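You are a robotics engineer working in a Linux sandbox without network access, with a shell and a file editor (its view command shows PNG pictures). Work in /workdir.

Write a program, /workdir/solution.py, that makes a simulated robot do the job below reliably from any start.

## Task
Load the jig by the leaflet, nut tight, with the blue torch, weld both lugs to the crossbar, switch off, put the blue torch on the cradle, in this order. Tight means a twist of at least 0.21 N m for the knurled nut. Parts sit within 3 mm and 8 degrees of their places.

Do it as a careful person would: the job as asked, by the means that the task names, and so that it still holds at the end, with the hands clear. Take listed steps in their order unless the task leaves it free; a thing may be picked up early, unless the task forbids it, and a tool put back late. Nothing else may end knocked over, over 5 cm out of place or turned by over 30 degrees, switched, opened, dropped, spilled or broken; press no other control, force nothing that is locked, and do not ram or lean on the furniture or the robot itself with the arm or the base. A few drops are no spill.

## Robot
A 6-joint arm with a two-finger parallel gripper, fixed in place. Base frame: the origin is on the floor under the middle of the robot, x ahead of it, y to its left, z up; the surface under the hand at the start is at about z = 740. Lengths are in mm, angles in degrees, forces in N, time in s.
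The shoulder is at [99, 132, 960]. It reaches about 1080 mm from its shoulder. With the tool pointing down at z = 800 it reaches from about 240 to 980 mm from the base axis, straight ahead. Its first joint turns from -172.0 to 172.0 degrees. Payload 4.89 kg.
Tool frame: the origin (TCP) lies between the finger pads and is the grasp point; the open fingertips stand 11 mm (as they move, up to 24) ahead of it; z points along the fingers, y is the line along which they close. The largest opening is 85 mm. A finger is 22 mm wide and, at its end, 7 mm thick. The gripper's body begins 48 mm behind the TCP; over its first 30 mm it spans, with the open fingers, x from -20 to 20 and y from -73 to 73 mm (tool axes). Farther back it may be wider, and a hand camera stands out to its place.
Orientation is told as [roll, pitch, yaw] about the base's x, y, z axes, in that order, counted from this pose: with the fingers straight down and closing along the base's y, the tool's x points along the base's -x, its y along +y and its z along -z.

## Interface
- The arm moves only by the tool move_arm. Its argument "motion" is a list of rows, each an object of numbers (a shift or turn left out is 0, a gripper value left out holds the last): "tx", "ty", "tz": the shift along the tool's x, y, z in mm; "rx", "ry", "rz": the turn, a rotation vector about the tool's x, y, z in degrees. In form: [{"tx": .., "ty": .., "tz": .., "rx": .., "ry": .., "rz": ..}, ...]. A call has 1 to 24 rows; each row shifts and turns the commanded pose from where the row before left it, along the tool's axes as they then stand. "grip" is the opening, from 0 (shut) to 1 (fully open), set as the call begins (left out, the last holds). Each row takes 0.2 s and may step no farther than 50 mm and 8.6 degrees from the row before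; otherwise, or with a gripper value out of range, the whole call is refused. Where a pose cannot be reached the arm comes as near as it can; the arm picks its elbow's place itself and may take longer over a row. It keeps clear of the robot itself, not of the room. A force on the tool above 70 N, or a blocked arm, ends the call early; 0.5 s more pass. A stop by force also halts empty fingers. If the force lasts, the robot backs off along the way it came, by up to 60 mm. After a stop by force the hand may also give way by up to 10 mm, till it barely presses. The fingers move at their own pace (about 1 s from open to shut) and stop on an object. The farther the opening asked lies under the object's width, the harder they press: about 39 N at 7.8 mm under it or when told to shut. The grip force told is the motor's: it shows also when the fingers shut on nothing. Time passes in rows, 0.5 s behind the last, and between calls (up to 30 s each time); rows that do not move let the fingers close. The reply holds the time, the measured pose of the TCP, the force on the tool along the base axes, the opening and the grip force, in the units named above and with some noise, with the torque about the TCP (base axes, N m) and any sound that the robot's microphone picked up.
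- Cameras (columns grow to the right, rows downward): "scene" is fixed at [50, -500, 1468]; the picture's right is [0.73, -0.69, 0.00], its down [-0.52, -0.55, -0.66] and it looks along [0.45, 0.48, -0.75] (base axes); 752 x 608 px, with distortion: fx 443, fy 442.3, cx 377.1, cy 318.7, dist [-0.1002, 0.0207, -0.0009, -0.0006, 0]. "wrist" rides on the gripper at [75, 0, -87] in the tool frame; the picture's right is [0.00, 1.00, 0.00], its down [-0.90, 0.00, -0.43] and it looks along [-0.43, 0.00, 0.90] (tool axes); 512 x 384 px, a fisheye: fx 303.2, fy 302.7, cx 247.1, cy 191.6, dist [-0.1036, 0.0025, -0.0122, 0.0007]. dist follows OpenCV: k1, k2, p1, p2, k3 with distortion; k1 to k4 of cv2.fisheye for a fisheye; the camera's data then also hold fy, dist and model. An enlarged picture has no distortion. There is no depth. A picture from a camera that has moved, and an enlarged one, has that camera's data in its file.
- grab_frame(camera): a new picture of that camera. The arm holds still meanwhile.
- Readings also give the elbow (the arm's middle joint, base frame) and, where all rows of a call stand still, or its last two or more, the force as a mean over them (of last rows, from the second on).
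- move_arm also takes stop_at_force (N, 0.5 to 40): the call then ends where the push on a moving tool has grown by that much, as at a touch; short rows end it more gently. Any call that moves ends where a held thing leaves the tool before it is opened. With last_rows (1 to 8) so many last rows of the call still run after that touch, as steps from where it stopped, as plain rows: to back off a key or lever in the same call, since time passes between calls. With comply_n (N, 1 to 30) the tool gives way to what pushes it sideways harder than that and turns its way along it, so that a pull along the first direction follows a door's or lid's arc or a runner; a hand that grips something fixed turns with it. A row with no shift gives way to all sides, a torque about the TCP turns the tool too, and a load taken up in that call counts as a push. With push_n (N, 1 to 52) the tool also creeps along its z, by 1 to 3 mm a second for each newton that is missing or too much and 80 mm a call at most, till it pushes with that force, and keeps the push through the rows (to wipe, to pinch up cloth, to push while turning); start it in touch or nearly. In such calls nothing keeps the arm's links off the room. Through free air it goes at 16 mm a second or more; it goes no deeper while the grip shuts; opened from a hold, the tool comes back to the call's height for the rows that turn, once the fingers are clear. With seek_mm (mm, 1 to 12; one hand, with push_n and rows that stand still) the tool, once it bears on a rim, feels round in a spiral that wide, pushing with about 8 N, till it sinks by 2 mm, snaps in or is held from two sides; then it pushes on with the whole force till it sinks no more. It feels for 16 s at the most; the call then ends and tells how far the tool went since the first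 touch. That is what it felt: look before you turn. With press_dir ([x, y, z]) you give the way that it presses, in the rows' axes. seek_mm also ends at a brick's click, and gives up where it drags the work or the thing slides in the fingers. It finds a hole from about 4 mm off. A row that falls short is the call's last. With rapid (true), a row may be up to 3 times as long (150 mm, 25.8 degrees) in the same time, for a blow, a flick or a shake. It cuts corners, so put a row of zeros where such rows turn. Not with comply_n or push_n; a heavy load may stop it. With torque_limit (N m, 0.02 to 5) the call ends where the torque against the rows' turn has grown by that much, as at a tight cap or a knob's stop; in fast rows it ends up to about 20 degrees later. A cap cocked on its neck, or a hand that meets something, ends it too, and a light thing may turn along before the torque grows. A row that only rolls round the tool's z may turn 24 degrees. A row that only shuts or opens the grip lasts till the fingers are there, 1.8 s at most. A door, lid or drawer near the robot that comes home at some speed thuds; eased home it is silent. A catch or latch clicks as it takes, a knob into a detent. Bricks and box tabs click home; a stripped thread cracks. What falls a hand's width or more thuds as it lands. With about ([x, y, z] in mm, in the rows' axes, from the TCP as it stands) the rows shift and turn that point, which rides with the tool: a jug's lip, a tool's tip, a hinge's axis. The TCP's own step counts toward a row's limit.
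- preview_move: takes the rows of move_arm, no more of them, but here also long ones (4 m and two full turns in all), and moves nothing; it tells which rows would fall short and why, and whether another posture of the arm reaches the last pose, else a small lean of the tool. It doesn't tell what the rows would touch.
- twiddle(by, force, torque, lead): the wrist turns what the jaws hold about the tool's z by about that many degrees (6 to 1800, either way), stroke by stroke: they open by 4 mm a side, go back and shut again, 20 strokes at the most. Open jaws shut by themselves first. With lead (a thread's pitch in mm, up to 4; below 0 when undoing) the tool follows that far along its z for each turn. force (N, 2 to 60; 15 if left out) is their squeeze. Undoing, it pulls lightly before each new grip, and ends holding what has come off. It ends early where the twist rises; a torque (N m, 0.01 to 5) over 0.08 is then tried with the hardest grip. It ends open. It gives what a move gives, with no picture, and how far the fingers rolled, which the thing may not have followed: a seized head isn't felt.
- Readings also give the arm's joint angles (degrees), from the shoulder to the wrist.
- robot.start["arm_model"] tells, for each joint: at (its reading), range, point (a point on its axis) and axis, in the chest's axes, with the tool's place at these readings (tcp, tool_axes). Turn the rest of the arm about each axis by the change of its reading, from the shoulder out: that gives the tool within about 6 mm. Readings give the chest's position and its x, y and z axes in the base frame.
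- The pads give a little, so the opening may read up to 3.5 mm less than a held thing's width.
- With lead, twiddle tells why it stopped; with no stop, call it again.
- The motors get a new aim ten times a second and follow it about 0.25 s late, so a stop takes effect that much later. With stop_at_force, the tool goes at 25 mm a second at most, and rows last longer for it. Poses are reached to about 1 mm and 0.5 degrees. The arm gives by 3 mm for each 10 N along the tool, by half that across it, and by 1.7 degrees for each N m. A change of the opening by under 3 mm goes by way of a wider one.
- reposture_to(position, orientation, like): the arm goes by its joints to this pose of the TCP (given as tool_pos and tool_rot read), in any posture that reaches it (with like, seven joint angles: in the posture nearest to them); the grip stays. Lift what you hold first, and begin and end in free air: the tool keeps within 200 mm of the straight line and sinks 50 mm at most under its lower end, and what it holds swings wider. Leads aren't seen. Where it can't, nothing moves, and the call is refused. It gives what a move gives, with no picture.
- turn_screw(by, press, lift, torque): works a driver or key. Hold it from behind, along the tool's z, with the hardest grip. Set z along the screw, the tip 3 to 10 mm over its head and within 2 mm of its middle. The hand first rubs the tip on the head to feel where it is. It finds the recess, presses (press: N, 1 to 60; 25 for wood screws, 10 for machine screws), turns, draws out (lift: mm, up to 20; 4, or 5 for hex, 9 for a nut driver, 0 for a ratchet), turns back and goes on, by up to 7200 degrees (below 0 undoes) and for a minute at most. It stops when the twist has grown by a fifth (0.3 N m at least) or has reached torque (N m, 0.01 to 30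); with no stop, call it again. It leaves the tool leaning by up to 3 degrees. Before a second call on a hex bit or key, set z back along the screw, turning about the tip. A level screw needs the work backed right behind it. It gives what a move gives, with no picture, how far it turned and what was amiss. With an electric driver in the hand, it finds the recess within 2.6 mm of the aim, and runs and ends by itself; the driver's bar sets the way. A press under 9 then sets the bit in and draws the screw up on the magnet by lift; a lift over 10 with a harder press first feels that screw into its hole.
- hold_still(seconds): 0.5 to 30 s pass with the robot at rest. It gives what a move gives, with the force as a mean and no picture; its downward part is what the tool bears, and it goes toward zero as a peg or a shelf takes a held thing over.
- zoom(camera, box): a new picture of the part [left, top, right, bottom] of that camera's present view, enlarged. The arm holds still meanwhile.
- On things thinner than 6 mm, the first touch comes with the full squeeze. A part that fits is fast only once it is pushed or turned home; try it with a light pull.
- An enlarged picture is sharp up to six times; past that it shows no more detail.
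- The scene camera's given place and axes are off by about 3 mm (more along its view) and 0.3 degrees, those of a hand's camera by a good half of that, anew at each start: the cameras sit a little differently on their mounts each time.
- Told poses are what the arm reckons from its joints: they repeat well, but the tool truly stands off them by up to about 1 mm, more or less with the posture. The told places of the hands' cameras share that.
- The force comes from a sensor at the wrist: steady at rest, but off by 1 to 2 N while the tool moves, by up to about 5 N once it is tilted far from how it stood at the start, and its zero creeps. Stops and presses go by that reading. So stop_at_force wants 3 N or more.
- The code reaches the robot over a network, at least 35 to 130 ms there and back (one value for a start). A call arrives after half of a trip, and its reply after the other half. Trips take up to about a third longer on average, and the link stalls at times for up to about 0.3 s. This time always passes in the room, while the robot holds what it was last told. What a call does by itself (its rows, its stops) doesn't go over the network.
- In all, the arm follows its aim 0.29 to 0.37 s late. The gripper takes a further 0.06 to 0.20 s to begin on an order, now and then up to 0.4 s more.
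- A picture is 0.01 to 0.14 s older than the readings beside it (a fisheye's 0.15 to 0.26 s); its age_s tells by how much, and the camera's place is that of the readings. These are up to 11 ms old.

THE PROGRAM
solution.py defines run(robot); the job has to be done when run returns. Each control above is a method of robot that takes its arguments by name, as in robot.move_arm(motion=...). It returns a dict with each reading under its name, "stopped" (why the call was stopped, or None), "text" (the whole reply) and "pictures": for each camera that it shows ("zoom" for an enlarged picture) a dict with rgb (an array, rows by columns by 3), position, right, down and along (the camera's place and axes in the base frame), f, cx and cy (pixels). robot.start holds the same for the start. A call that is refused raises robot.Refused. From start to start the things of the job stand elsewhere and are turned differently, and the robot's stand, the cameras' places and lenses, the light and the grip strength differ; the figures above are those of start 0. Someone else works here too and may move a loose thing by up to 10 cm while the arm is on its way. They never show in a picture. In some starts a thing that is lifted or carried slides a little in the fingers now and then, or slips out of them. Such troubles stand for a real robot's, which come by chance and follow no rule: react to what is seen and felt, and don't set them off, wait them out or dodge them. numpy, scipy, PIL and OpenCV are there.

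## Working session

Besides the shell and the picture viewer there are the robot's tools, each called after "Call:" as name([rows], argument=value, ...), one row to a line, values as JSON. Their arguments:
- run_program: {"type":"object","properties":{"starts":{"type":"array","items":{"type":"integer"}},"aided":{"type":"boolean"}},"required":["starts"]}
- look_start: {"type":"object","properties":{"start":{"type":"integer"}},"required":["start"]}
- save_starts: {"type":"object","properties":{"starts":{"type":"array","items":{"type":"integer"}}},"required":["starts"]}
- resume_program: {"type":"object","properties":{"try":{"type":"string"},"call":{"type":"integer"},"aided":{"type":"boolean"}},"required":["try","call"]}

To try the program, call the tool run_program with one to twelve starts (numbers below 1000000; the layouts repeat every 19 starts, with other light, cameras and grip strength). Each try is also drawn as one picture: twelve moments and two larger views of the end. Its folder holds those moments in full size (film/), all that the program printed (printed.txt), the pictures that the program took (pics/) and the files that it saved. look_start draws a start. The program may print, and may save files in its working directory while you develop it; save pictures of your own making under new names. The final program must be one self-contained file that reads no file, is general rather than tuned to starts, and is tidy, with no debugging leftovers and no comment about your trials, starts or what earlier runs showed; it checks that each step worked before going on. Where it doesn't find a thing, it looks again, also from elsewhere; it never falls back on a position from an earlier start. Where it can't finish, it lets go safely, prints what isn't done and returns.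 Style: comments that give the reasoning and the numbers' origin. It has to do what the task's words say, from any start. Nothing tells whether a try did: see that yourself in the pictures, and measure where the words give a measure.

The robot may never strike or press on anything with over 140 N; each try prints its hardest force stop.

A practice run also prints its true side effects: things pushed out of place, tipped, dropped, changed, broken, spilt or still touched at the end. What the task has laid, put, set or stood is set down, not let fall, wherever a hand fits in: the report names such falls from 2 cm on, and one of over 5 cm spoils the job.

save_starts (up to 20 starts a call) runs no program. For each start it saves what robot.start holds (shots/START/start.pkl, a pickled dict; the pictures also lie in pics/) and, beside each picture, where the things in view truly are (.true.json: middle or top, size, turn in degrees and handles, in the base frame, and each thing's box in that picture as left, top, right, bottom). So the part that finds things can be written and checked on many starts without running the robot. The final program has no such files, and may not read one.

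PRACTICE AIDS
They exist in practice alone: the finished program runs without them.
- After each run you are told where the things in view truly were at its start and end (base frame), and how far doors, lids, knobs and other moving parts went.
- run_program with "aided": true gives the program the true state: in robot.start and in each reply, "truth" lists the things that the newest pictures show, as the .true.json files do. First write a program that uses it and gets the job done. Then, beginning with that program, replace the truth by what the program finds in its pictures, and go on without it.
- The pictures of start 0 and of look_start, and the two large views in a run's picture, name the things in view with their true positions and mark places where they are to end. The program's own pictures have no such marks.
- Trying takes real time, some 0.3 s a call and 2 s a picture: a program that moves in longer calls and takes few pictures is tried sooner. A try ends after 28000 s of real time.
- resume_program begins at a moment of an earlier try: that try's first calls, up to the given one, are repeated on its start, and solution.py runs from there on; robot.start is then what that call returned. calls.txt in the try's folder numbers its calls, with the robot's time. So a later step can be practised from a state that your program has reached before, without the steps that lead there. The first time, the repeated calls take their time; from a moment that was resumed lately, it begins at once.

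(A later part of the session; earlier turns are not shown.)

```bash
cd /workdir && cat dev/src/7_job.py
```

```text
# ---------------------------------------------------------------- the job

class Workshop:
    """What the robot knows of the room, and how it moves and looks in it."""

    def __init__(self, robot):
        self.robot, self.arm = robot, Arm(robot)
        self.jig = None
        self.fixed = []  # (shape, pose) of the jig, the furniture and the parts loaded so far
        self.loose = []  # (part, pose) of those still lying about
        self.mirages = []  # where a survey saw a part that a close look didn't bear out
        self.held = None  # (shape, the tool in its frame)
        self.surveys = 0

    def others(self, *without):
        return [thing for thing in self.fixed + self.loose if thing not in without]

    def last_joint(self):
        return self.arm.reading["joint angles"][-1]

    def hand(self, opening=0):
        """Points of the hand and of what it holds, in the tool's frame."""
        points = hand_points(min(85, round(max(self.arm.opening, opening))))
        if self.held:
            shape, grip = self.held
            points = np.vstack([points, grip.inverse(shape.body)])
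        return points

    def check(self, stop):
        if self.held and self.arm.opening < 5:
            name, self.held = self.held[0].name, None
            raise Lost(f"the {name} slipped out of the fingers")
        if stop:
            raise Upset(stop)

    def rise(self):
        """Up to cruising height."""
        top = way_out(self.arm.pose, self.hand(), Solids(self.others()))[1]
        if norm(top.p - self.arm.pose.p) > 2:
            self.check(self.arm.feel(top, 2.5 * TOUCH, 10))

    def travel(self, target, opening=None, down=True, rest=0):
        """Up, across and, slowly and ready to stop at a touch, down to the target."""
        self.rise()
        room, points = Solids(self.others()), self.hand(opening or 0)
        top = way_out(target, points, room)[1]
        grip = {} if opening is None else {"grip": opening / 85}
        self.check(self.arm.follow(route(self.arm.pose, top, points, room), rest, **grip))
        if down and top is not target:
            self.check(self.arm.follow(between(top, target, 10), rest, stop_at_force=TOUCH))

    def look(self, point, yaw, pitch, distance, half):
        """A picture of a point; where the view is out of reach, the camera looks out to it from nearer the robot."""
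        room = Solids(self.others())
        for less in range(0, 45, 5):
            tool = viewpoint(point, yaw, pitch - less, distance)
            if clearance(tool, hand_points(85), room) > 12 and wrist_cost(tool) < math.inf:
                self.travel(tool, 85, rest=2)
                return self.arm.picture(point, half)
        return None

    def close_up(self, shape, pose, others):
        points = pose(shape.points)
        half = max(50, shape.radius + 15)
        views = stereo_views(points[::len(points) // 40 + 1], max(240, 2.2 * half), Solids(others), self.last_joint())
        pictures = []
        for tool in sorted(views, key=lambda tool: norm(tool.p - self.arm.pose.p)):
            self.travel(tool, 85, rest=2)
            pictures.append(self.arm.picture((points.min(0) + points.max(0)) / 2, half))
        return pictures

    def glimpses(self):
        """The pictures of the start, then more from a sweep round the robot."""
        for camera in ("wrist", "scene"):
            yield Picture(self.robot.start["pictures"][camera])
        begin = heading(self.arm.pose.p)
        for step in (0, 35, -35, 70, -70, 105, -105):
            azimuth = begin - math.copysign(1, begin) * step
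            tool = Pose(turn(Z * azimuth) @ vec(560, 0, TABLE + 340), tool_down(azimuth))
            if posture(tool):
                self.travel(tool, rest=2)
                yield Picture(self.robot.grab_frame(camera="wrist")["pictures"]["wrist"])

    def find_jig(self):
        """Find the jig, and learn from it how the hand camera truly sits."""
        for rough in filter(None, map(spot_jig, self.glimpses())):
            for skew in (0, 15):
                self.fixed, facing = [(JIG, rough)], heading(rough.R[:, 0]) + skew
                views = ((-90, 10), (0, 10), (90, 10), (0, -20))
                pictures = [self.look(rough.p, facing + yaw, pitch, 300, 140) for yaw, pitch in views]
                pictures = [picture for picture in pictures if picture]
                jig, mount, score = calibrate(JIG, rough, pictures, CAMERA)
                if score > 0.8 and len(pictures) >= 3:
                    self.jig, self.arm.mount, self.fixed = jig, mount, [(JIG, jig)]
                    return
        raise GiveUp("the jig wasn't found")

    def seems(self, part, pose):
        """Whether a part only seems to be there: the jig's label and the cradle's foot have the look of brass."""
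        yellow = Solids([(Shape().block((-112, 40, 0), (10, 28, 40)), self.jig),
                         (Shape().block((0, 0, -90), (75, 36, 40)), dict(self.fixed)[CRADLE])])
        return ((part in (NUT, SPACER) and yellow.distance(pose.p)[0] < 0)
                or any(part is seen and norm(pose.p - place.p) < 10 for seen, place in self.mirages))

    def wanted(self):
        counts = {part: part.count - sum(shape is part for shape, _ in self.fixed) for part in PARTS}
        return {part: count for part, count in counts.items() if count > 0}

    def survey(self):
        """Look over the whole table, from other places each time, and note where everything is."""
        du, dv = ((0, 0), (40, 115), (-50, -70), (70, 40))[self.surveys % 4]
        self.surveys += 1
        # The pictures are 340 wide on the table and overlap by a third.
        lanes = [self.jig((u + du, v * side + dv, -16))
                 for u, side in ((-50, 1), (170, -1)) for v in range(-460, 461, 230)]
        if norm(lanes[-1] - self.arm.pose.p) < norm(lanes[0] - self.arm.pose.p):
            lanes.reverse()
        pictures = [self.look(point, heading(self.jig.R[:, 0]), 10, 430, 170) for point in lanes]
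        overview = Overview([picture for picture in pictures if picture], self.jig((75, 0, 0)), (305, 700), self.jig.R)
        if CRADLE not in dict(self.fixed):
            self.fixed = find_fixtures(overview, self.jig) or self.fixed
        if CRADLE in dict(self.fixed):
            found = find_parts(overview, self.wanted(), self.loose, self.fixed, self.seems)
            self.loose = [(part, squared(part, pose)) for part, pose in found]

    def find_parts(self, needed=None):
        """Survey till all is found; after two surveys it is enough to have found what is needed next."""
        for attempt in range(5):
            self.survey()
            kinds = [part for part, _ in self.loose]
            if len(kinds) == sum(self.wanted().values()) or (attempt and needed in kinds):
                return
            if attempt == 2:
                self.mirages = []
        raise GiveUp(f"no {needed.name} was found")


class Loader(Workshop):
    """Takes parts from where they lie to where they belong."""

    def examine(self, thing):
        """Take a close look at a loose part. Returns its new entry and the pictures."""
        part, guess = thing
        pictures = self.close_up(part, guess, self.others(thing))
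        pose, score = pinpoint(part, guess, pictures, self.others(thing))
        self.loose.remove(thing)
        if score < 0.45:
            self.mirages.append(thing)
            raise Lost(f"the {part.name} isn't where it was seen")
        self.loose.append((part, pose))
        return self.loose[-1], pictures

    def plan(self, thing, goals, *without):
        return plan_carry(*thing, goals, Solids(self.others(thing, *without)), self.last_joint())

    def plan_aside(self, thing, goal=None):
        """A plan to set a part down on a free spot of the table, so that it can be taken to the goal from there."""
        part, pose = thing
        room = Solids(self.others(thing))
        rest = pose.R if pose.axis[2] < 0.2 else np.eye(3)
        spots = self.jig(grid(range(-60, 101, 40), range(-480, 481, 30), [0]))
        spots = sorted(spots[room.distance(spots, 200) > part.radius + 35], key=lambda spot: norm(spot - self.jig.p))
        for spot in spots[:24:6]:
            spot[2] = TABLE - (part.body @ rest[2]).min()
            plans = []
            for yaw in [0] if part.round and rest[2, 2] > 0.9 else range(0, 360, 45):
                there = Pose(spot, turn(Z * yaw) @ rest)
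                onward = plan_carry(part, there, alike(part, goal), room, 0) if goal else Plan(0, *[None] * 4)
                plan = onward and self.plan(thing, [there @ spin for spin in spins(part)])
                if plan:
                    plans.append(plan._replace(cost=plan.cost + onward.cost))
            if plans:
                return min(plans, key=lambda plan: plan.cost)
        return None

    def pick(self, thing, pictures, plan):
        part, others = thing[0], self.others(thing)
        up = Z * headroom(part, plan.grip, plan.start)
        self.travel((plan.start @ plan.grip).shifted(up), plan.opening, rest=2)
        # A last look from just above: the part may have been moved while the arm was on its way.
        pictures = pictures + [self.arm.picture(plan.start.p, part.radius + 20)]
        pose = fit(part, plan.start, pictures, others, (2, 2, 0.5, 0.5, 0.5, 0.1 if part.round else 2),
                   reaches=(1.5, 0.8))[0]
        self.loose.remove(thing)
        if any(seen.score(pose) < 0.4 for seen in sightings(part, pose, pictures[-1:], others)):
            raise Lost(f"the {part.name} has been moved")
        tool = pose @ plan.grip
        self.loose.append((part, squared(part, pose)))
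        self.check(self.arm.move(tool.shifted(up)))
        if self.arm.feel(tool, step=4) and norm(self.arm.pose.p - tool.p) > 2.5:
            self.arm.feel(self.arm.pose.shifted(up), 2.5 * TOUCH)
            raise Upset(f"the fingers met something on the way to the {part.name}")
        self.arm.grip(0)
        self.loose.pop()
        if not -4 < self.arm.opening - part.width < 2:
            self.release(plan.opening, up)
            raise Lost(f"the fingers didn't close on the {part.name}")
        self.held = part, plan.grip @ Pose(tool.inverse(self.arm.pose.p) * (1, 0, 1))
        self.check(self.arm.feel(tool.shifted(up), 2.5 * TOUCH, 4))

    def release(self, opening, up):
        self.held = None
        self.arm.grip(opening)
        self.check(self.arm.feel(self.arm.pose.shifted(up), 2.5 * TOUCH))

    def regard_held(self):
        """See how the thing truly sits in the fingers now."""
        shape, grip = self.held
        expected = self.arm.pose @ grip.inverse
        picture = self.arm.picture(expected(shape.points).mean(0), shape.radius + 20)
        pose, score = in_fingers(shape, expected, picture, self.others())
        if score < 0.35:
            raise Upset(f"the {shape.name} doesn't sit in the fingers as it should")
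        self.held = shape, pose.inverse @ picture.tool

    def put(self, goal, depth):
        """Lower the held part over its guide till it sits, and let go."""
        part = self.held[0]
        # A lug passes the crossbar's top edge 2.5 mm off, and comes in sideways just over its peg.
        aside = self.jig.R @ vec(0, -2.5, 0) if part is LUG and depth else vec(0, 0, 0)
        for miss in [vec(0, 0, 0)] * 2 + ring(0.9, 0, 4) + ring(1.7, 0, 6):
            if not miss.any():
                self.travel((goal @ self.held[1]).shifted(Z * (depth + 5) + aside), down=False, rest=2)
                self.regard_held()
            tool = (goal @ self.held[1]).shifted(miss)
            if clearance(tool, hand_points(part.width), Solids(self.others())) < 0:
                raise Upset(f"the {part.name} has shifted too far in the fingers")
            over = tool.shifted(Z * (depth + 3))
            stop = self.arm.feel(over.shifted(aside), step=8) or self.arm.move(over)
            stop = stop or self.arm.feel(tool.shifted(-2 * Z), 8, max(2, (depth + 6) / 23))
            self.check(None)
            left = self.arm.pose.p[2] - tool.p[2]
            if 2.5 < left < depth - 6:
                left = self.ease_home(tool)
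            if left < 2.5:
                return self.release(part.width + 8, Z * headroom(part, self.held[1], goal))
            self.check(self.arm.feel(Pose(np.r_[self.arm.pose.p[:2], max(over.p[2], self.arm.pose.p[2] + 3)], tool.R), 2.5 * TOUCH))
        raise Upset(f"the {part.name} won't go to its place")

    def ease_home(self, tool):
        """Work a part that binds on its guide farther down, giving way sideways. Returns how far is left."""
        for _ in range(3):
            here = self.arm.pose
            self.arm.move(here.shifted(Z * (tool.p[2] - 2 - here.p[2])), 1.5, stop_at_force=16, comply_n=2.5)
            self.check(None)
            left = self.arm.pose.p[2] - tool.p[2]
            if left < 2.5 or here.p[2] - self.arm.pose.p[2] < 1:
                break
        return left

    def carry(self, thing, pictures, plan, depth):
        self.pick(thing, pictures, plan)
        try:
            self.put(plan.goal, depth)
        except Upset:
            if self.held:
                self.put_back(plan)
            raise

    def put_back(self, plan):
        """Set the held part down where it came from."""
        part, tool = self.held[0], plan.start @ self.held[1]
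        up = Z * headroom(part, plan.grip, plan.start)
        self.travel(tool.shifted(up))
        self.arm.feel(tool.shifted(-5 * Z), step=2)
        self.loose.append((part, squared(part, plan.start)))
        self.release(plan.opening, up)

    def set_aside(self, thing, goal=None):
        thing, pictures = self.examine(thing)
        plan = self.plan_aside(thing, goal)
        if not plan:
            raise Lost(f"there is no grip on the {thing[0].name}")
        self.carry(thing, pictures, plan, 0)
        self.loose.append((thing[0], squared(thing[0], plan.goal)))

    def seat(self, part, goal):
        """Where a part truly sits on its guide, and how sure that is."""
        pictures = self.close_up(part, goal, self.others())
        tries = [fit(part, goal.shifted(Z * up), pictures, self.others(), (1, 1, 3, 1, 1, 0.1 if part.round else 3))
                 for up in (0, -8, 6, 12, 20, 30)]
        return max(tries, key=lambda t: t[1] - 0.003 * norm(t[0].p - goal.p))

    def make_room(self, thing, goal):
        """Move what keeps a part from its place: a loose thing in the way, or else the part itself."""
        part, goals = thing[0], alike(thing[0], goal)
        near = [other for other in self.loose if other is not thing
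                and min(norm(other[1].p - place.p) for place in (thing[1], goal)) < other[0].radius + 120]
        if not self.plan_aside(thing, goal):
            for other in near:
                if self.plan(thing, goals, other) or plan_carry(*thing, alike(*thing), Solids(self.others(thing, other)), 0):
                    return self.set_aside(other)
        return self.set_aside(thing, goal)

    def try_step(self, part, goal, depth):
        """One go at a step. False if it only made room."""
        goals = alike(part, goal)
        # Of two alike, the one nearer the jig goes first: it is the likelier to be in the way.
        things = sorted((t for t in self.loose if t[0] is part), key=lambda t: norm(t[1].p - self.jig.p))
        if not things:
            raise Lost(f"no {part.name} is in sight")
        thing = next((t for t in things if self.plan(t, goals)), things[0])
        for other in self.loose:
            if other is not thing and Solids([other]).distance(goal(part.body)).min() < 4:
                return self.set_aside(other)
        thing, pictures = self.examine(thing)
        plan = self.plan(thing, goals)
        if not plan:
            return self.make_room(thing, goal)
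        self.carry(thing, pictures, plan, depth)
        pose, score = self.seat(part, goal)
        if score < 0.45:
            raise Lost(f"the {part.name} isn't seen in its place")
        # The job allows 3 mm and 8 degrees. A nut may rest at any height on the thread.
        if norm(pose.p - goal.p) > (9 if part is NUT else 2.8) or angle(pose.axis, goal.axis) > 5:
            self.loose.append((part, squared(part, pose)))
            raise Upset(f"the {part.name} doesn't sit right")
        self.fixed.append((part, goal))
        return True

    def persist(self, action, *arguments, needed=None):
        """Try an action till it works, with a new survey whenever a thing has gone astray."""
        lost = False
        for _ in range(10):
            try:
                if lost:
                    self.find_parts(needed)
                lost = False
                if action(*arguments):
                    return
            except Upset as upset:
                print("Once more:", upset)
                lost = lost or (needed is not None and isinstance(upset, Lost))
        raise GiveUp("it went wrong too often")

    def load(self, step):
        self.persist(self.try_step, step.part, self.jig @ step.place, step.depth, needed=step.part)

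    def try_tighten(self):
        """Run the nut down till it is tight. It is so when the twist has risen and the nut lies on the strap."""
        _, goal = nut = self.fixed[-1]
        room, tight = Solids(self.others(nut)), self.jig((0, 38, 64))
        # The fingertips end 3.5 above the strap.
        grips = [Pose(goal.p + Z * (fingertip(NUT.width) - 4.5), tool_down(yaw)) for yaw in range(0, 360, 15)]
        tool = min(grips, key=wrist_cost)
        self.travel(tool.shifted(Z * 20), NUT.width + 16)
        self.check(self.arm.move(tool.shifted(Z * 20)) or self.arm.feel(tool, step=2))
        for _ in range(6):
            # 0.3 N m leaves a margin over the 0.21 asked for. The stud is an M8: 1.25 mm a turn.
            self.arm.reading = self.robot.twiddle(by=1800, force=15, torque=0.3, lead=1.25)
            if self.arm.reading["stopped"] or self.arm.pose.p[2] < tool.p[2] - (goal.p[2] - tight[2]) - 2:
                break
        firm = "torque" in (self.arm.reading["stopped"] or "")
        self.release(NUT.width + 16, Z * 25)
        self.fixed.pop()
        pose, score = self.seat(NUT, Pose(tight))
        self.fixed.append((NUT, Pose(np.r_[tight[:2], np.clip(pose.p[2], tight[2], goal.p[2])]) if score > 0.45 else goal))
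        return firm and score > 0.45 and pose.p[2] - tight[2] < 2.5


class Welder(Loader):
    """Works the torch. Its button clicks on and off, and can be pressed only while the cradle bears it."""

    def __init__(self, robot):
        super().__init__(robot)
        self.live = False
        self.home = None  # the torch's pose on the cradle
        self.welded = set()

    def locate_torch(self):
        things = [thing for thing in self.fixed if thing[0] in (TORCH, LEAD)]
        guess, others = things[0][1], self.others(*things)
        pictures = self.close_up(TORCH, guess, others)
        tries = [fit(TORCH, guess @ Pose(X * along), pictures, others, (4, 4, 3, 3, 2, 4)) for along in (0, 8, -8)]
        pose, score = max(tries, key=lambda t: t[1])
        if score < 0.4:
            raise Upset("the torch isn't seen on its cradle")
        self.fixed = [thing for thing in self.fixed if thing not in things] + [(TORCH, pose), (LEAD, pose)]
        self.home = self.home or pose
        return pose

    def try_switch(self, on):
        """Press the button with the shut fingers till it clicks."""
        torch = self.locate_torch()
        room, options = Solids(self.others()), []
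        for yaw, pitch in itertools.product(range(0, 360, 30), (0, -10, -20)):
            R = tool_down(heading(torch.R[:, 0]) + yaw, pitch)
            edge = R @ vec(0 if pitch == 0 else 7, 0, fingertip(0))
            tool = Pose(torch(BUTTON) - edge, R)
            options.append((wrist_cost(tool, self.last_joint()) + abs(pitch) / 10, tool))
        tool = cheapest(options, lambda tool: crowding(tool.shifted(Z * 10), [0], room, 25))[1]
        if tool is None:
            raise Upset("the button is out of reach")
        self.travel(tool.shifted(Z * 25), 0)
        self.check(self.arm.feel(tool.shifted(Z * 8)))
        self.arm.feel(tool.shifted(-8 * Z), 10, 1)
        if "click" in self.arm.reading["text"]:
            self.live = not self.live
        self.check(self.arm.move(tool.shifted(Z * 25), 10))
        return self.live == on

    def switch(self, on):
        if self.live != on:
            self.persist(self.try_switch, on)

    def take_torch(self):
        """Grip the handle from above; leaning back, if the reach allows, lets the camera see the nozzle."""
        torch = self.locate_torch()
        things = [thing for thing in self.fixed if thing[0] in (TORCH, LEAD)]
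        room = Solids(self.others(*things))
        options = [((20 - pitch) / 10, Pose((10, 0, 10), tool_down(180, pitch))) for pitch in range(20, -31, -5)]
        grip = cheapest(options, lambda grip: crowding(torch @ grip, (30, 54), room, 40))[1]
        if grip is None:
            raise Upset("the torch is out of reach")
        tool = torch @ grip
        self.travel(tool.shifted(Z * 40), 54)
        self.check(self.arm.move(tool.shifted(Z * 40)) or self.arm.feel(tool))
        self.arm.grip(0)
        if not 26 < self.arm.opening < 33:
            self.release(54, Z * 40)
            raise Upset("the fingers didn't close on the torch")
        self.fixed = [thing for thing in self.fixed if thing not in things]
        self.held = TORCH, grip @ Pose(tool.inverse(self.arm.pose.p) * (1, 0, 1))
        self.check(self.arm.feel(tool.shifted(Z * 30), 3 * TOUCH))

    def rest_torch(self):
        self.travel((self.home @ self.held[1]).shifted(Z * 30), down=False, rest=2)
        self.regard_held()
        tool = self.home @ self.held[1]
        self.check(self.arm.feel(tool.shifted(Z * 22)) or self.arm.move(tool.shifted(Z * 22)))
        self.arm.feel(tool.shifted(-4 * Z), 8, 1.5)
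        self.check(None)
        if self.arm.pose.p[2] - tool.p[2] > 4:
            self.arm.feel(tool.shifted(Z * 30), 3 * TOUCH)
            raise Upset("the torch doesn't sink into its cradle")
        self.fixed += [(TORCH, self.home), (LEAD, self.home)]
        self.release(54, Z * 40)
        return True

    def weld_seam(self, middle):
        """The seam is 44 long. A call lasts for 28 of it, so it is welded in two runs that overlap."""
        level = self.jig.R @ turn(Z * 90)

        def tool(u, back=0):
            torch = Pose(self.jig((middle + u, -20.6, 28.8)) - level @ (WIRE_TIP + back * NOZZLE), level)
            return torch @ self.held[1]

        self.travel(tool(23, 25), rest=2)
        self.regard_held()
        for first in (23, 3):
            self.check(self.arm.move(tool(first, 14), 10, rest=1))
            run = [tool(first, 4)] + [tool(first - 1.3 * row) for row in range(21)]
            self.check(self.arm.follow(run + [tool(first - 26, 8), tool(first - 26, 25)]))
        seam = self.jig(grid(middle + np.arange(-22, 0), [-20], [28]))
        return glow(self.arm.picture(seam[0], 50), seam) > 0.1

    def try_weld(self):
        if not self.held:
            self.switch(True)
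            self.take_torch()
        for middle in (45, -45):
            if middle not in self.welded:
                self.weld_seam(middle)
                self.welded.add(middle)
        return True

    def reseat_torch(self):
        """With the torch switched off, lift it once and set it squarely on its cradle for good."""
        if not self.held:
            self.take_torch()
        return self.rest_torch()

    def withdraw(self):
        self.travel(Pose(self.jig((0, -100, 260)), tool_down(heading(self.jig.p))), 85)
        return True


def run(robot):
    job = Welder(robot)
    agenda = ([("find the jig", job.find_jig), ("find the parts", lambda: job.find_parts(PIN))]
              + [(f"load a {step.part.name}", functools.partial(job.load, step)) for step in STEPS]
              + [("tighten the nut", lambda: job.persist(job.try_tighten)),
                 ("weld the lugs", lambda: job.persist(job.try_weld)),
                 ("switch off", lambda: (job.persist(job.rest_torch), job.switch(False))),
                 ("put the torch on the cradle", lambda: job.persist(job.reseat_torch)),
                 ("take the hand away", lambda: job.persist(job.withdraw))])
    for done, (_, action) in enumerate(agenda):
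        try:
            action()
        except (GiveUp, Upset) as reason:
            print(f"Stopped: {reason}. Not done:", ", ".join(name for name, _ in agenda[done:]))
            return
    print("The job is done.")
```

```bash
cd /workdir && cat dev/tail.py dev/dbg.py dev/stats.py dev/build.py; ls; ls tries 2>/dev/null | tail -30
```

```text
# ================= DEBUG TAIL
import pickle, time, traceback, sys
LOG=[]; _T=[0.0]; TRUTH={}
def fmt(v): return np.array2string(np.asarray(v,float),precision=1,suppress_small=True,floatmode='fixed').replace('  ',' ').replace('[ ','[')
class Spy:
    def __init__(s,r): s.r=r; s.start=r.start; s.Refused=r.Refused; s.n=0; s.job=None; s.z=0
    def __getattr__(s,name):
        f=getattr(s.r,name)
        def g(**kw):
            s.n+=1; s.z+=name=='zoom'; r=f(**kw); _T[0]=r.get('t',_T[0])
            for t in r.get('truth') or []:
                if 'centre' in t: TRUTH.setdefault(t['name'],[]).insert(0,t)
            if 'tool_pos' in r:
                opts={k:(round(v,2) if isinstance(v,float) else v) for k,v in kw.items() if k!='motion'}
                extra=[l[:110] for l in r['text'].split('\n') if l.startswith(('heard','fingers rolled','the tool went'))]
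                j=s.job and s.job.jig
                LOG.append('  #%d t%.0f %s %d %s J%s rot%s F%s T%s op%.1f g%.0f %s %s'%(s.n,r['t'],name[:4],len(kw.get('motion',[])),opts or '',fmt(j.inverse(r['tool_pos']) if j else r['tool_pos']),fmt(r['tool_rot']),fmt(r['contact_force']),r['wrist_torque'],r['opening'],r['grasp_force'],(r['stopped'] or '')[:150],extra or ''))
            else: LOG.append('  #%d %s z%d'%(s.n,name,s.z))
            return r
        return g
def say(*a):
    line='[%d t%.0f] '%(SPY.n,_T[0])+' '.join(map(str,a)); LOG.append(line); return line
def print(*a): sys.stdout.write(say(*a)[:170]+'\n')
PICS=[]
def keep(tag,pictures,**kw):
    PICS.append(dict(tag=tag,n=SPY.n,pics=[dict(lens={k:v for k,v in p.lens.items() if k!='rgb'},tool=(p.tool.p,p.tool.R),cam=(p.camera.p,p.camera.R),op=p.opening,n=p.n) for p in pictures],**kw))
def P(p): return (p.p,p.R)
def W(L): return [(a.name,b.p,b.R) for a,b in L]
def wrapf(owner,name,after):
    d=globals() if owner is None else None
    f=d[name] if d else getattr(owner,name)
    def g(*a,**k):
        r=f(*a,**k); after(r,*a); return r
    if d: d[name]=g
    else: setattr(owner,name,g)
def JJ(p): return fmt(SPY.job.jig.inverse(p))
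wrapf(Arm,'picture',lambda r,*a: setattr(r,'n',SPY.z))
wrapf(None,'calibrate',lambda r,*a: say('cal',fmt(r[0].p),'%.1f'%heading(r[0].R[:,0]),fmt(r[1].p-CAMERA.p),'%.2f'%r[2]))
wrapf(Workshop,'survey',lambda r,j: say('survey',len(j.fixed),*['%s%s%s'%(a.name[:3],fmt(j.jig.inverse(b.p).round()).replace('.0',''),'/%d'%angle(b.axis,Z) if b.axis[2]<.99 else '') for a,b in j.loose]))
wrapf(None,'pinpoint',lambda r,part,g,pics,o: (say('exam',part.name,JJ(r[0].p),'tilt %.0f'%angle(r[0].axis,Z),'%.2f'%r[1]),keep('exam',pics,shape=part.name,pose=P(r[0]),guess=P(g),others=W(o))))
def _inf(r,sh,e,pic,o):
    say('hand',sh.name,fmt(pic.tool.R.T@(r[0].p-e.p)),fmt(pic.tool.R.T@turn_of(r[0].R@e.R.T)),'%.2f'%r[1]); keep('hand',[pic],shape=sh.name,pose=P(r[0]),guess=P(e),others=W(o))
wrapf(None,'in_fingers',_inf)
_last=[None]
wrapf(Workshop,'close_up',lambda r,*a:_last.__setitem__(0,r))
wrapf(Loader,'seat',lambda r,j,part,goal:(say('seat',part.name,fmt(j.jig.R.T@(r[0].p-goal.p)),fmt(turn_of(r[0].R@goal.R.T)),'%.2f'%r[1]),keep('seat',_last[0],shape=part.name,pose=P(r[0]),guess=P(goal),others=W(j.others()))))
wrapf(Welder,'locate_torch',lambda r,j:(say('torch',JJ(r.p),fmt(turn_of(j.jig.R.T@r.R@turn(Z*-90)))),keep('torch',_last[0],shape='torch',pose=P(r),guess=P(r),others=[])))
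wrapf(None,'glow',lambda r,*a: say('glow %.2f'%r))
wrapf(Loader,'ease_home',lambda r,*a: say('ease left %.1f'%r))
_carry=Loader.carry
def carry(j,thing,pictures,plan,depth):
    say('plan',thing[0].name,'c%.1f lean %d>%d op%d depth %d'%(plan.cost,angle((plan.start@plan.grip).axis,-Z),angle((plan.goal@plan.grip).axis,-Z),plan.opening,depth),fmt(plan.grip.p)); return _carry(j,thing,pictures,plan,depth)
Loader.carry=carry
STATES={}
def state(j): return dict(jig=P(j.jig),mount=P(j.arm.mount),fixed=W(j.fixed),loose=W(j.loose),surveys=j.surveys,live=j.live,home=j.home and P(j.home),lens={k:v for k,v in j.arm.lens.items() if k!='rgb'},held=j.held and (j.held[0].name,*P(j.held[1])),welded=j.welded)
_persist=Loader.persist
def persist(j,action,*a,**k):
    if j.jig: STATES[SPY.n]=state(j)
    say('==',action.__name__,a[0].name if a and hasattr(a[0],'name') else ''); return _persist(j,action,*a,**k)
Loader.persist=persist
wrapf(Workshop,'__init__',lambda r,j,robot:setattr(SPY,'job',j))
_run=run
def main(robot): _run(robot)
def run(robot):
    global SPY
    SPY=Spy(robot)
    try: main(SPY)
    except Exception: sys.stdout.write(say(traceback.format_exc()[-900:]))
    say('cpu %.0f'%time.process_time())
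    open('log.txt','w').write('\n'.join(LOG)+'\n'); pickle.dump(dict(pics=PICS,states=STATES),open('dbg.pkl','wb'))
import sys; sys.path.insert(0,'/workdir/dev')
from viz import *
import core,pickle,glob
SH={s.name:s for s in vars(core).values() if isinstance(s,Shape)}
def folder(run): return sorted(glob.glob('/workdir/runs/*'+run))[-1]
def zooms(run): return sorted(glob.glob(folder(run)+'/pics/*_zoom.png'),key=lambda f:int(f.split('/')[-1].split('_')[0]))
def things(L): return [(SH[n],Pose(p,R)) for n,p,R in L]
def dbg(run):
    f=folder(run); D=pickle.load(open(f+'/dbg.pkl','rb'))
    if '/010_' in f:
        ns=[int(l.split()[0][1:]) for l in open(f+'/log.txt') if l.strip().endswith('zoom')]
        for e in D['pics']:
            for p in e['pics']: p['n']=ns.index(p['n'])+1
    for e in D['pics']:
        def load(e=e):
            out=[]
            for p in e['pics']:
                fn=zooms(run)[p['n']-1]
                q=Picture(dict(p['lens'],rgb=np.array(Image.open(fn).convert('RGB'))),p['tool'][0],p['op']); q.tool=Pose(*p['tool']); q.camera=Pose(*p['cam']); out.append(q)
            return out
        e['load']=load
    return D
def show(run,ns,size=400,cols=4,marks=True):
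    D=dbg(run); ims=[]
    for e in D['pics']:
        if e['n'] in ns:
            ims+=[overlay(p,[(SH[e['shape']],Pose(*e['pose']))] if marks else [],things(e['others']),size=size,text='%s %d'%(e['tag'],e['n'])) for p in e['load']()]
    return ims
def raw(run,ns,size=400): return [Image.open(zooms(run)[n-1]).convert('RGB').resize((size,size)) for n in ns]
if __name__=='__main__':
    montage(show(sys.argv[1],list(map(int,sys.argv[2:]))),4)
import sys,glob,re,numpy as np,collections
H=collections.defaultdict(list)
for f in sorted(sum((glob.glob('/workdir/runs/%s_*/log.txt'%r) for r in sys.argv[1:]),[])):
    L=open(f).read().split('\n'); name=f.split('/')[-2]; n=0
    for k,l in enumerate(L):
        m=re.match(r'\[\d+ t\d+\] (hand|seat) (\w+) \[(.*?)\] \[(.*?)\] (.*)',l)
        if m:
            v=np.array((m[3]+' '+m[4]+' '+m[5]).split(),float); H[m[1],m[2]].append(v)
            if m[1]=='hand' and (np.abs(v[:3]).max()>2 or np.abs(v[3:6]).max()>2.5 or v[6]<.65): print(name,l)
            if m[1]=='hand': n=0
        m=re.match(r'\[\d+ t\d+\] exam (\w+) .* (\S+)$',l)
        if m: H['exam',m[1]].append(np.array([float(m[2])]))
        if "'stop_at_force': 8}" in l:
            n+=1
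            if n>1: print(name,'retry',l[:60])
        if 'ease left' in l or 'Once more' in l or (' cal ' in l and float(l.split()[-1])<.88): print(name,l[:150])
for k in sorted(H):
    a=np.array(H[k]); print(*k,len(a),'score %.2f..%.2f'%(a[:,-1].min(),np.median(a[:,-1])),*(['mean',a[:,:6].mean(0).round(1),'max',np.abs(a[:,:6]).max(0)] if a.shape[1]>1 else []))
import glob,sys
src=''.join(open(f).read() for f in sorted(glob.glob('/workdir/dev/src/[0-9]*.py')))
open('/workdir/dev/core.py','w').write(src)
if len(sys.argv)>1:
    tail=''.join(open(f).read() for f in sys.argv[1:] if f!='final')
    open('/workdir/solution.py','w').write(src+tail)
dev
pics
runs
shots
solution.py
start0
```

```bash
cd /workdir && ls runs | tail -40; ls start0/pics; ls runs/011_*38*/ ; cat dev/viz.py | head -40
```

```text
002_start4
003_start4
004_start4
005_start4
006_start4
007_start19
007_start20
007_start21
007_start22
008_start23
008_start24
008_start25
008_start26
008_start27
008_start28
008_start29
008_start30
009_start31
009_start32
009_start33
009_start34
009_start35
009_start36
009_start37
010_start20
010_start25
010_start31
011_start38
011_start40
011_start41
011_start42
011_start43
011_start45
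011_start47
011_start52
011_start53
011_start54
011_start55
011_start56
000_scene.json
000_scene.png
000_wrist.json
000_wrist.png
calls.txt
dbg.pkl
film
film.png
log.txt
pics
printed.txt
solution.py
from core import *
from PIL import Image, ImageDraw
def overlay(pic,items,others=(),crop=None,size=512,text=''):
    """items: list of (shape,pose); crop: (centre point, half mm)"""
    H,W=pic.rgb.shape[:2]; box=(0,0,W,H)
    if crop is not None:
        c=pic.project(crop[0])[0]; h=crop[1]*pic.lens['f']/norm(np.array(crop[0])-pic.camera.p); box=(c[0]-h,c[1]-h,c[0]+h,c[1]+h)
    k=size/(box[2]-box[0]); A=np.array([[k,0,-k*box[0]],[0,k,-k*box[1]]])
    im=Image.fromarray(cv2.warpAffine(pic.rgb,A,(size,int(k*(box[3]-box[1])+.5)),flags=cv2.INTER_CUBIC)); d=ImageDraw.Draw(im)
    for shape,pose in items:
        s=Sighting(pic,shape,pose,others)
        if len(s.points):
            for u,v in pic.project(pose(s.points))@A[:,:2].T+A[:,2]: d.rectangle([u-.5,v-.5,u+.5,v+.5],fill=(0,255,0))
    d.text((2,2),text,fill='yellow'); return im
def montage(ims,cols,out='/tmp/a.png'):
    w=max(i.width for i in ims); h=max(i.height for i in ims)
    W=Image.new('RGB',(w*cols,h*((len(ims)+cols-1)//cols)))
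    for k,i in enumerate(ims): W.paste(i,((k%cols)*w,(k//cols)*h))
    W.save(out)
def rect(pic,pose,hx,hy,z=0,res=.4,grid=10):
    x,y=np.meshgrid(np.arange(-hx,hx+1e-6,res),np.arange(hy,-hy-1e-6,-res)); P=pose(np.c_[x.ravel(),y.ravel(),np.full(x.size,z)])
    uv=pic.project(P).reshape(*x.shape,2).astype(np.float32)
    im=Image.fromarray(cv2.remap(pic.rgb,uv[...,0],uv[...,1],cv2.INTER_CUBIC)); d=ImageDraw.Draw(im)
    if grid:
        for gx in range(-int(hx//grid)*grid,int(hx)+1,grid):
            for gy in range(-int(hy//grid)*grid,int(hy)+1,grid):
                u,v=(gx+hx)/res,(hy-gy)/res; big=gx%(5*grid)==0 and gy%(5*grid)==0
                d.rectangle([u-big,v-big,u+big,v+big],fill=(255,255,0) if gx or gy else (255,0,0))
    return im
```

View /workdir/start0/pics/000_scene.png

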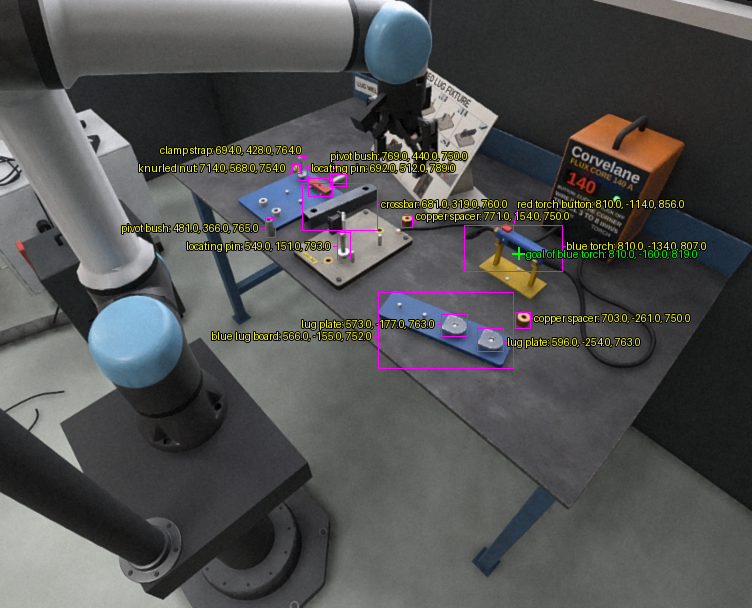

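```bash
cd /workdir && ls runs/011_start38/film; grep -n "== try_weld" -A75 runs/011_start38/log.txt | cut -c1-230 | head -120
```

```text
00_0s.png
01_30s.png
02_76s.png
03_131s.png
04_165s.png
05_210s.png
06_263s.png
07_327s.png
08_406s.png
09_560s.png
10_782s.png
11_920s.png
421:[356 t784] == try_weld 
422-[356 t784] == try_switch 
423-  #357 t787 move 11 {'grip': 1.0} J[193.6 -141.9 321.0] rot[0.2 -5.1 0.1] F[0.3 -0.8 0.0] T[0.12, 0.03, 0.01] op85.1 g0  
424-  #358 zoom z97
425-  #359 t789 move 7 {'grip': 1.0} J[194.8 -339.4 321.7] rot[-0.1 -5.0 0.2] F[0.7 -0.7 -0.1] T[0.11, 0.1, 0.0] op85.1 g0  
426-  #360 zoom z98
427-[360 t789] torch [211.2 -329.0  80.6] [0.3 -0.1 0.1]
428-  #361 t791 move 5 {'grip': 0.0} J[211.2 -283.3 154.5] rot[-0.2 0.2 -0.3] F[0.8 -0.5 0.2] T[0.06, 0.11, 0.0] op0.0 g20  
429-  #362 t793 move 4 {'stop_at_force': 6} J[211.1 -283.0 138.5] rot[0.4 0.0 -0.3] F[0.5 -1.0 0.6] T[0.14, 0.08, 0.01] op0.0 g20  
430-  #363 t797 move 17 {'stop_at_force': 10} J[211.8 -283.2 123.5] rot[-0.2 0.1 -0.3] F[0.3 -0.5 4.9] T[0.11, 0.06, 0.01] op0.0 g15  ['heard: click']
431-  #364 t798 move 4  J[210.3 -283.1 152.8] rot[-0.2 0.1 -0.3] F[0.3 -0.9 -0.2] T[0.11, 0.03, 0.0] op0.0 g20  
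432-  #365 t800 move 7 {'grip': 1.0} J[193.2 -339.2 320.7] rot[0.1 -5.3 -0.3] F[-0.1 -0.7 -0.3] T[0.11, -0.02, 0.02] op85.1 g0  
433-  #366 zoom z99
434-  #367 t802 move 7 {'grip': 1.0} J[191.7 -140.8 321.2] rot[0.1 -5.3 -0.3] F[0.0 -1.1 -0.5] T[0.15, -0.03, 0.02] op85.1 g0  
435-  #368 zoom z100
436-[368 t802] torch [211.1 -329.2  81.0] [0.2 -0.1 0.0]
437-  #369 t806 move 14 {'grip': 0.64} J[211.7 -319.0 130.7] rot[-0.1 20.1 -90.2] F[0.9 -1.8 0.7] T[0.22, 0.1, 0.03] op54.4 g0  
438-  #370 t807 move 1  J[211.6 -318.8 130.6] rot[-0.1 20.0 -90.1] F[0.9 -1.4 1.0] T[0.17, 0.09, 0.04] op54.4 g0  
439-  #371 t810 move 8 {'stop_at_force': 6} J[210.7 -319.7  91.4] rot[0.4 20.5 -90.3] F[1.2 -1.9 1.4] T[0.2, 0.12, 0.05] op54.4 g0  
440-  #372 t811 move 1 {'grip': 0.0} J[211.2 -319.9  91.5] rot[0.5 20.5 -90.2] F[3.5 -1.6 2.0] T[0.12, 0.03, 0.07] op30.0 g24  
441-  #373 t813 move 6 {'stop_at_force': 18} J[210.6 -318.8 121.3] rot[0.2 20.1 -90.4] F[1.3 -1.8 -2.6] T[0.26, 0.13, 0.04] op30.0 g25  
442-  #374 t816 move 6 {'stop_at_force': 15.0} J[210.5 -319.6 171.8] rot[0.2 20.2 -90.4] F[1.1 -1.7 -2.8] T[0.26, 0.12, 0.05] op30.0 g25  
443-  #375 t818 move 8  J[68.0 -184.2 173.4] rot[0.0 20.0 -90.4] F[1.6 -1.8 -2.5] T[0.27, 0.16, 0.09] op30.0 g25  
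444-  #376 t820 move 6 {'stop_at_force': 6} J[68.2 -185.0 136.8] rot[0.0 19.9 -90.4] F[1.3 -1.2 -2.2] T[0.2, 0.11, 0.08] op30.0 g25  
445-  #377 zoom z101
446-[377 t820] hand torch [-1.2 -0.1 0.4] [0.2 -0.0 -0.1] 0.71
447-  #378 t822 move 3  J[68.0 -176.8 128.7] rot[0.0 19.9 -90.4] F[1.0 -1.3 -2.3] T[0.21, 0.06, 0.09] op30.0 g25  
448-  #379 t827 move 24  J[41.6 -183.5 137.2] rot[-0.1 20.5 -90.9] F[0.8 -1.1 -2.5] T[0.18, 0.05, 0.06] op30.0 g25  
449-  #380 t829 move 3  J[48.5 -176.9 128.6] rot[0.1 19.8 -90.8] F[1.0 -1.2 -2.0] T[0.17, 0.07, 0.07] op30.0 g25  
450-  #381 t834 move 24  J[22.0 -183.9 137.2] rot[0.3 20.3 -90.2] F[1.0 -1.1 -2.4] T[0.18, 0.07, 0.06] op30.0 g25  
451-  #382 zoom z102
452-[382 t834] glow 0.64
453-  #383 t836 move 4 {'stop_at_force': 15.0} J[21.8 -183.9 173.2] rot[0.3 20.4 -90.2] F[1.0 -1.2 -2.7] T[0.18, 0.06, 0.06] op30.0 g25  
454-  #384 t838 move 4  J[-21.7 -183.9 173.7] rot[-0.4 20.0 -90.7] F[1.2 -1.4 -2.7] T[0.22, 0.08, 0.08] op30.0 g25  
455-  #385 t841 move 6 {'stop_at_force': 6} J[-21.5 -183.8 137.3] rot[0.1 19.9 -90.5] F[1.2 -1.4 -1.7] T[0.17, 0.11, 0.08] op30.0 g24  
456-  #386 zoom z103
457-[386 t841] hand torch [-0.2 0.0 0.4] [-0.0 0.1 0.1] 0.72
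458-  #387 t842 move 3  J[-21.9 -177.2 129.4] rot[0.2 19.9 -91.0] F[1.2 -1.4 -2.4] T[0.19, 0.09, 0.09] op30.0 g25  
459-  #388 t848 move 24  J[-48.6 -183.2 137.9] rot[0.2 20.0 -90.4] F[0.7 -1.3 -2.8] T[0.18, 0.04, 0.06] op30.0 g25  
460-  #389 t849 move 3  J[-41.5 -177.2 129.2] rot[0.2 20.0 -90.4] F[0.9 -1.7 -2.3] T[0.23, 0.05, 0.09] op30.0 g25  
461-  #390 t854 move 24  J[-67.5 -183.3 137.8] rot[-0.4 20.2 -90.8] F[1.0 -1.0 -2.5] T[0.15, 0.07, 0.07] op30.0 g25  
462-  #391 zoom z104
463-[391 t854] glow 0.73
464-[391 t854] == rest_torch 
465-  #392 t856 move 4 {'stop_at_force': 15.0} J[-68.1 -183.4 173.3] rot[-0.3 20.3 -90.8] F[1.2 -1.6 -2.9] T[0.24, 0.08, 0.1] op30.0 g24  
466-  #393 t859 move 10  J[211.1 -319.0 174.0] rot[0.4 20.3 -90.5] F[0.5 -1.0 -2.6] T[0.2, 0.06, 0.01] op30.0 g25  
467-  #394 zoom z105
468-[394 t859] hand torch [-1.8 0.0 4.9] [-0.3 3.9 0.4] 0.74
469-  #395 t863 move 12 {'stop_at_force': 6} J[211.8 -317.4 119.5] rot[0.0 16.3 -90.1] F[0.8 -0.7 -1.9] T[0.12, 0.07, 0.02] op30.0 g24  
470-  #396 t864 move 1  J[210.9 -316.8 118.3] rot[0.0 16.3 -90.1] F[0.6 -1.2 -2.4] T[0.2, 0.01, 0.02] op30.0 g24  
471-  #397 t868 move 17 {'stop_at_force': 8} J[211.4 -319.1  96.6] rot[0.0 16.4 -90.0] F[1.1 -1.0 -0.8] T[0.1, 0.02, 0.03] op30.0 g25 stopped in row 17: the force on the tool changed by as much as was asked; the commanded pose now
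472-  #398 t870 move 1 {'grip': 0.64} J[210.5 -318.9  96.7] rot[0.0 16.4 -90.0] F[1.0 -1.0 1.5] T[0.1, 0.11, 0.04] op54.4 g0  
473-  #399 t872 move 8 {'stop_at_force': 15.0} J[210.4 -318.5 136.8] rot[0.1 16.4 -90.0] F[0.9 -1.0 0.2] T[0.16, 0.09, 0.02] op54.4 g0  
474-[399 t872] == try_switch 
475-  #400 t874 move 9 {'grip': 1.0} J[116.4 -276.2 320.7] rot[0.0 -4.8 -59.9] F[0.3 -0.6 -0.3] T[0.06, 0.04, 0.02] op85.1 g0  
476-  #401 zoom z106
477-  #402 t877 move 7 {'grip': 1.0} J[287.8 -174.2 320.7] rot[0.0 -4.8 -60.0] F[-0.1 -0.6 0.0] T[0.06, -0.01, 0.02] op85.1 g0  
478-  #403 zoom z107
479-[403 t877] torch [210.3 -329.2  80.1] [-0.3 0.2 0.0]
480-  #404 t879 move 6 {'grip': 0.0} J[210.4 -283.6 154.3] rot[0.0 -0.3 -60.6] F[0.4 -0.3 0.5] T[0.03, 0.04, 0.01] op0.0 g20  
481-  #405 t880 move 4 {'stop_at_force': 6} J[211.0 -282.6 137.3] rot[0.3  0.0 -60.0] F[-0.5 -0.8 0.6] T[0.09, -0.07, 0.02] op0.0 g20  
482-  #406 t885 move 17 {'stop_at_force': 10} J[210.9 -282.8 123.6] rot[-0.3 -0.1 -60.6] F[-0.3 0.5 7.0] T[0.06, 0.04, 0.0] op0.0 g15  ['heard: click']
483-  #407 t886 move 4  J[210.4 -283.5 150.5] rot[0.0  0.3 -60.6] F[0.4 -0.7 -0.5] T[0.08, 0.05, 0.0] op0.0 g20  
484-[407 t886] == reseat_torch 
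485-  #408 t888 move 7 {'grip': 1.0} J[115.3 -274.8 319.5] rot[0.0 -5.2 -59.4] F[-0.1 -0.7 -0.4] T[0.08, 0.0, 0.0] op84.7 g0  
486-  #409 zoom z108
487-  #410 t890 move 7 {'grip': 1.0} J[287.3 -175.5 319.5] rot[0.0 -4.9 -60.0] F[-0.2 -0.3 -0.3] T[0.01, -0.05, 0.02] op84.7 g0  
488-  #411 zoom z109
489-[411 t890] torch [210.7 -329.0  80.0] [-0.2 0.0 0.2]
490-  #412 t893 move 7 {'grip': 0.64} J[209.7 -319.4 130.1] rot[0.0 20.1 -90.6] F[0.8 -1.2 1.1] T[0.12, 0.08, 0.04] op54.0 g0  
491-  #413 t894 move 1  J[211.1 -318.1 130.2] rot[-0.2 19.5 -90.1] F[0.5 -1.3 1.5] T[0.13, 0.04, 0.02] op54.0 g0  
492-  #414 t896 move 9 {'stop_at_force': 6} J[210.6 -319.1  89.7] rot[-0.2 19.5 -90.1] F[0.9 -1.5 1.6] T[0.16, 0.07, 0.06] op54.0 g0  
493-  #415 t898 move 1 {'grip': 0.0} J[211.3 -319.2  90.1] rot[-0.1 19.5 -90.3] F[4.0 -1.8 1.0] T[0.16, 0.08, 0.13] op30.0 g25  
494-  #416 t899 move 6 {'stop_at_force': 18} J[210.7 -319.1 119.3] rot[0.0 20.2 -90.5] F[1.0 -0.7 -3.0] T[0.18, 0.09, 0.04] op30.0 g26  
495-  #417 t902 move 6 {'stop_at_force': 15.0} J[210.1 -319.5 171.6] rot[0.0 20.2 -90.5] F[1.0 -1.4 -2.9] T[0.26, 0.1, 0.01] op30.0 g25  
496-  #418 t903 move 3  J[211.3 -319.6 171.5] rot[0.5 20.2 -89.9] F[0.7 -0.6 -2.8] T[0.16, 0.07, 0.01] op30.0 g25  
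```

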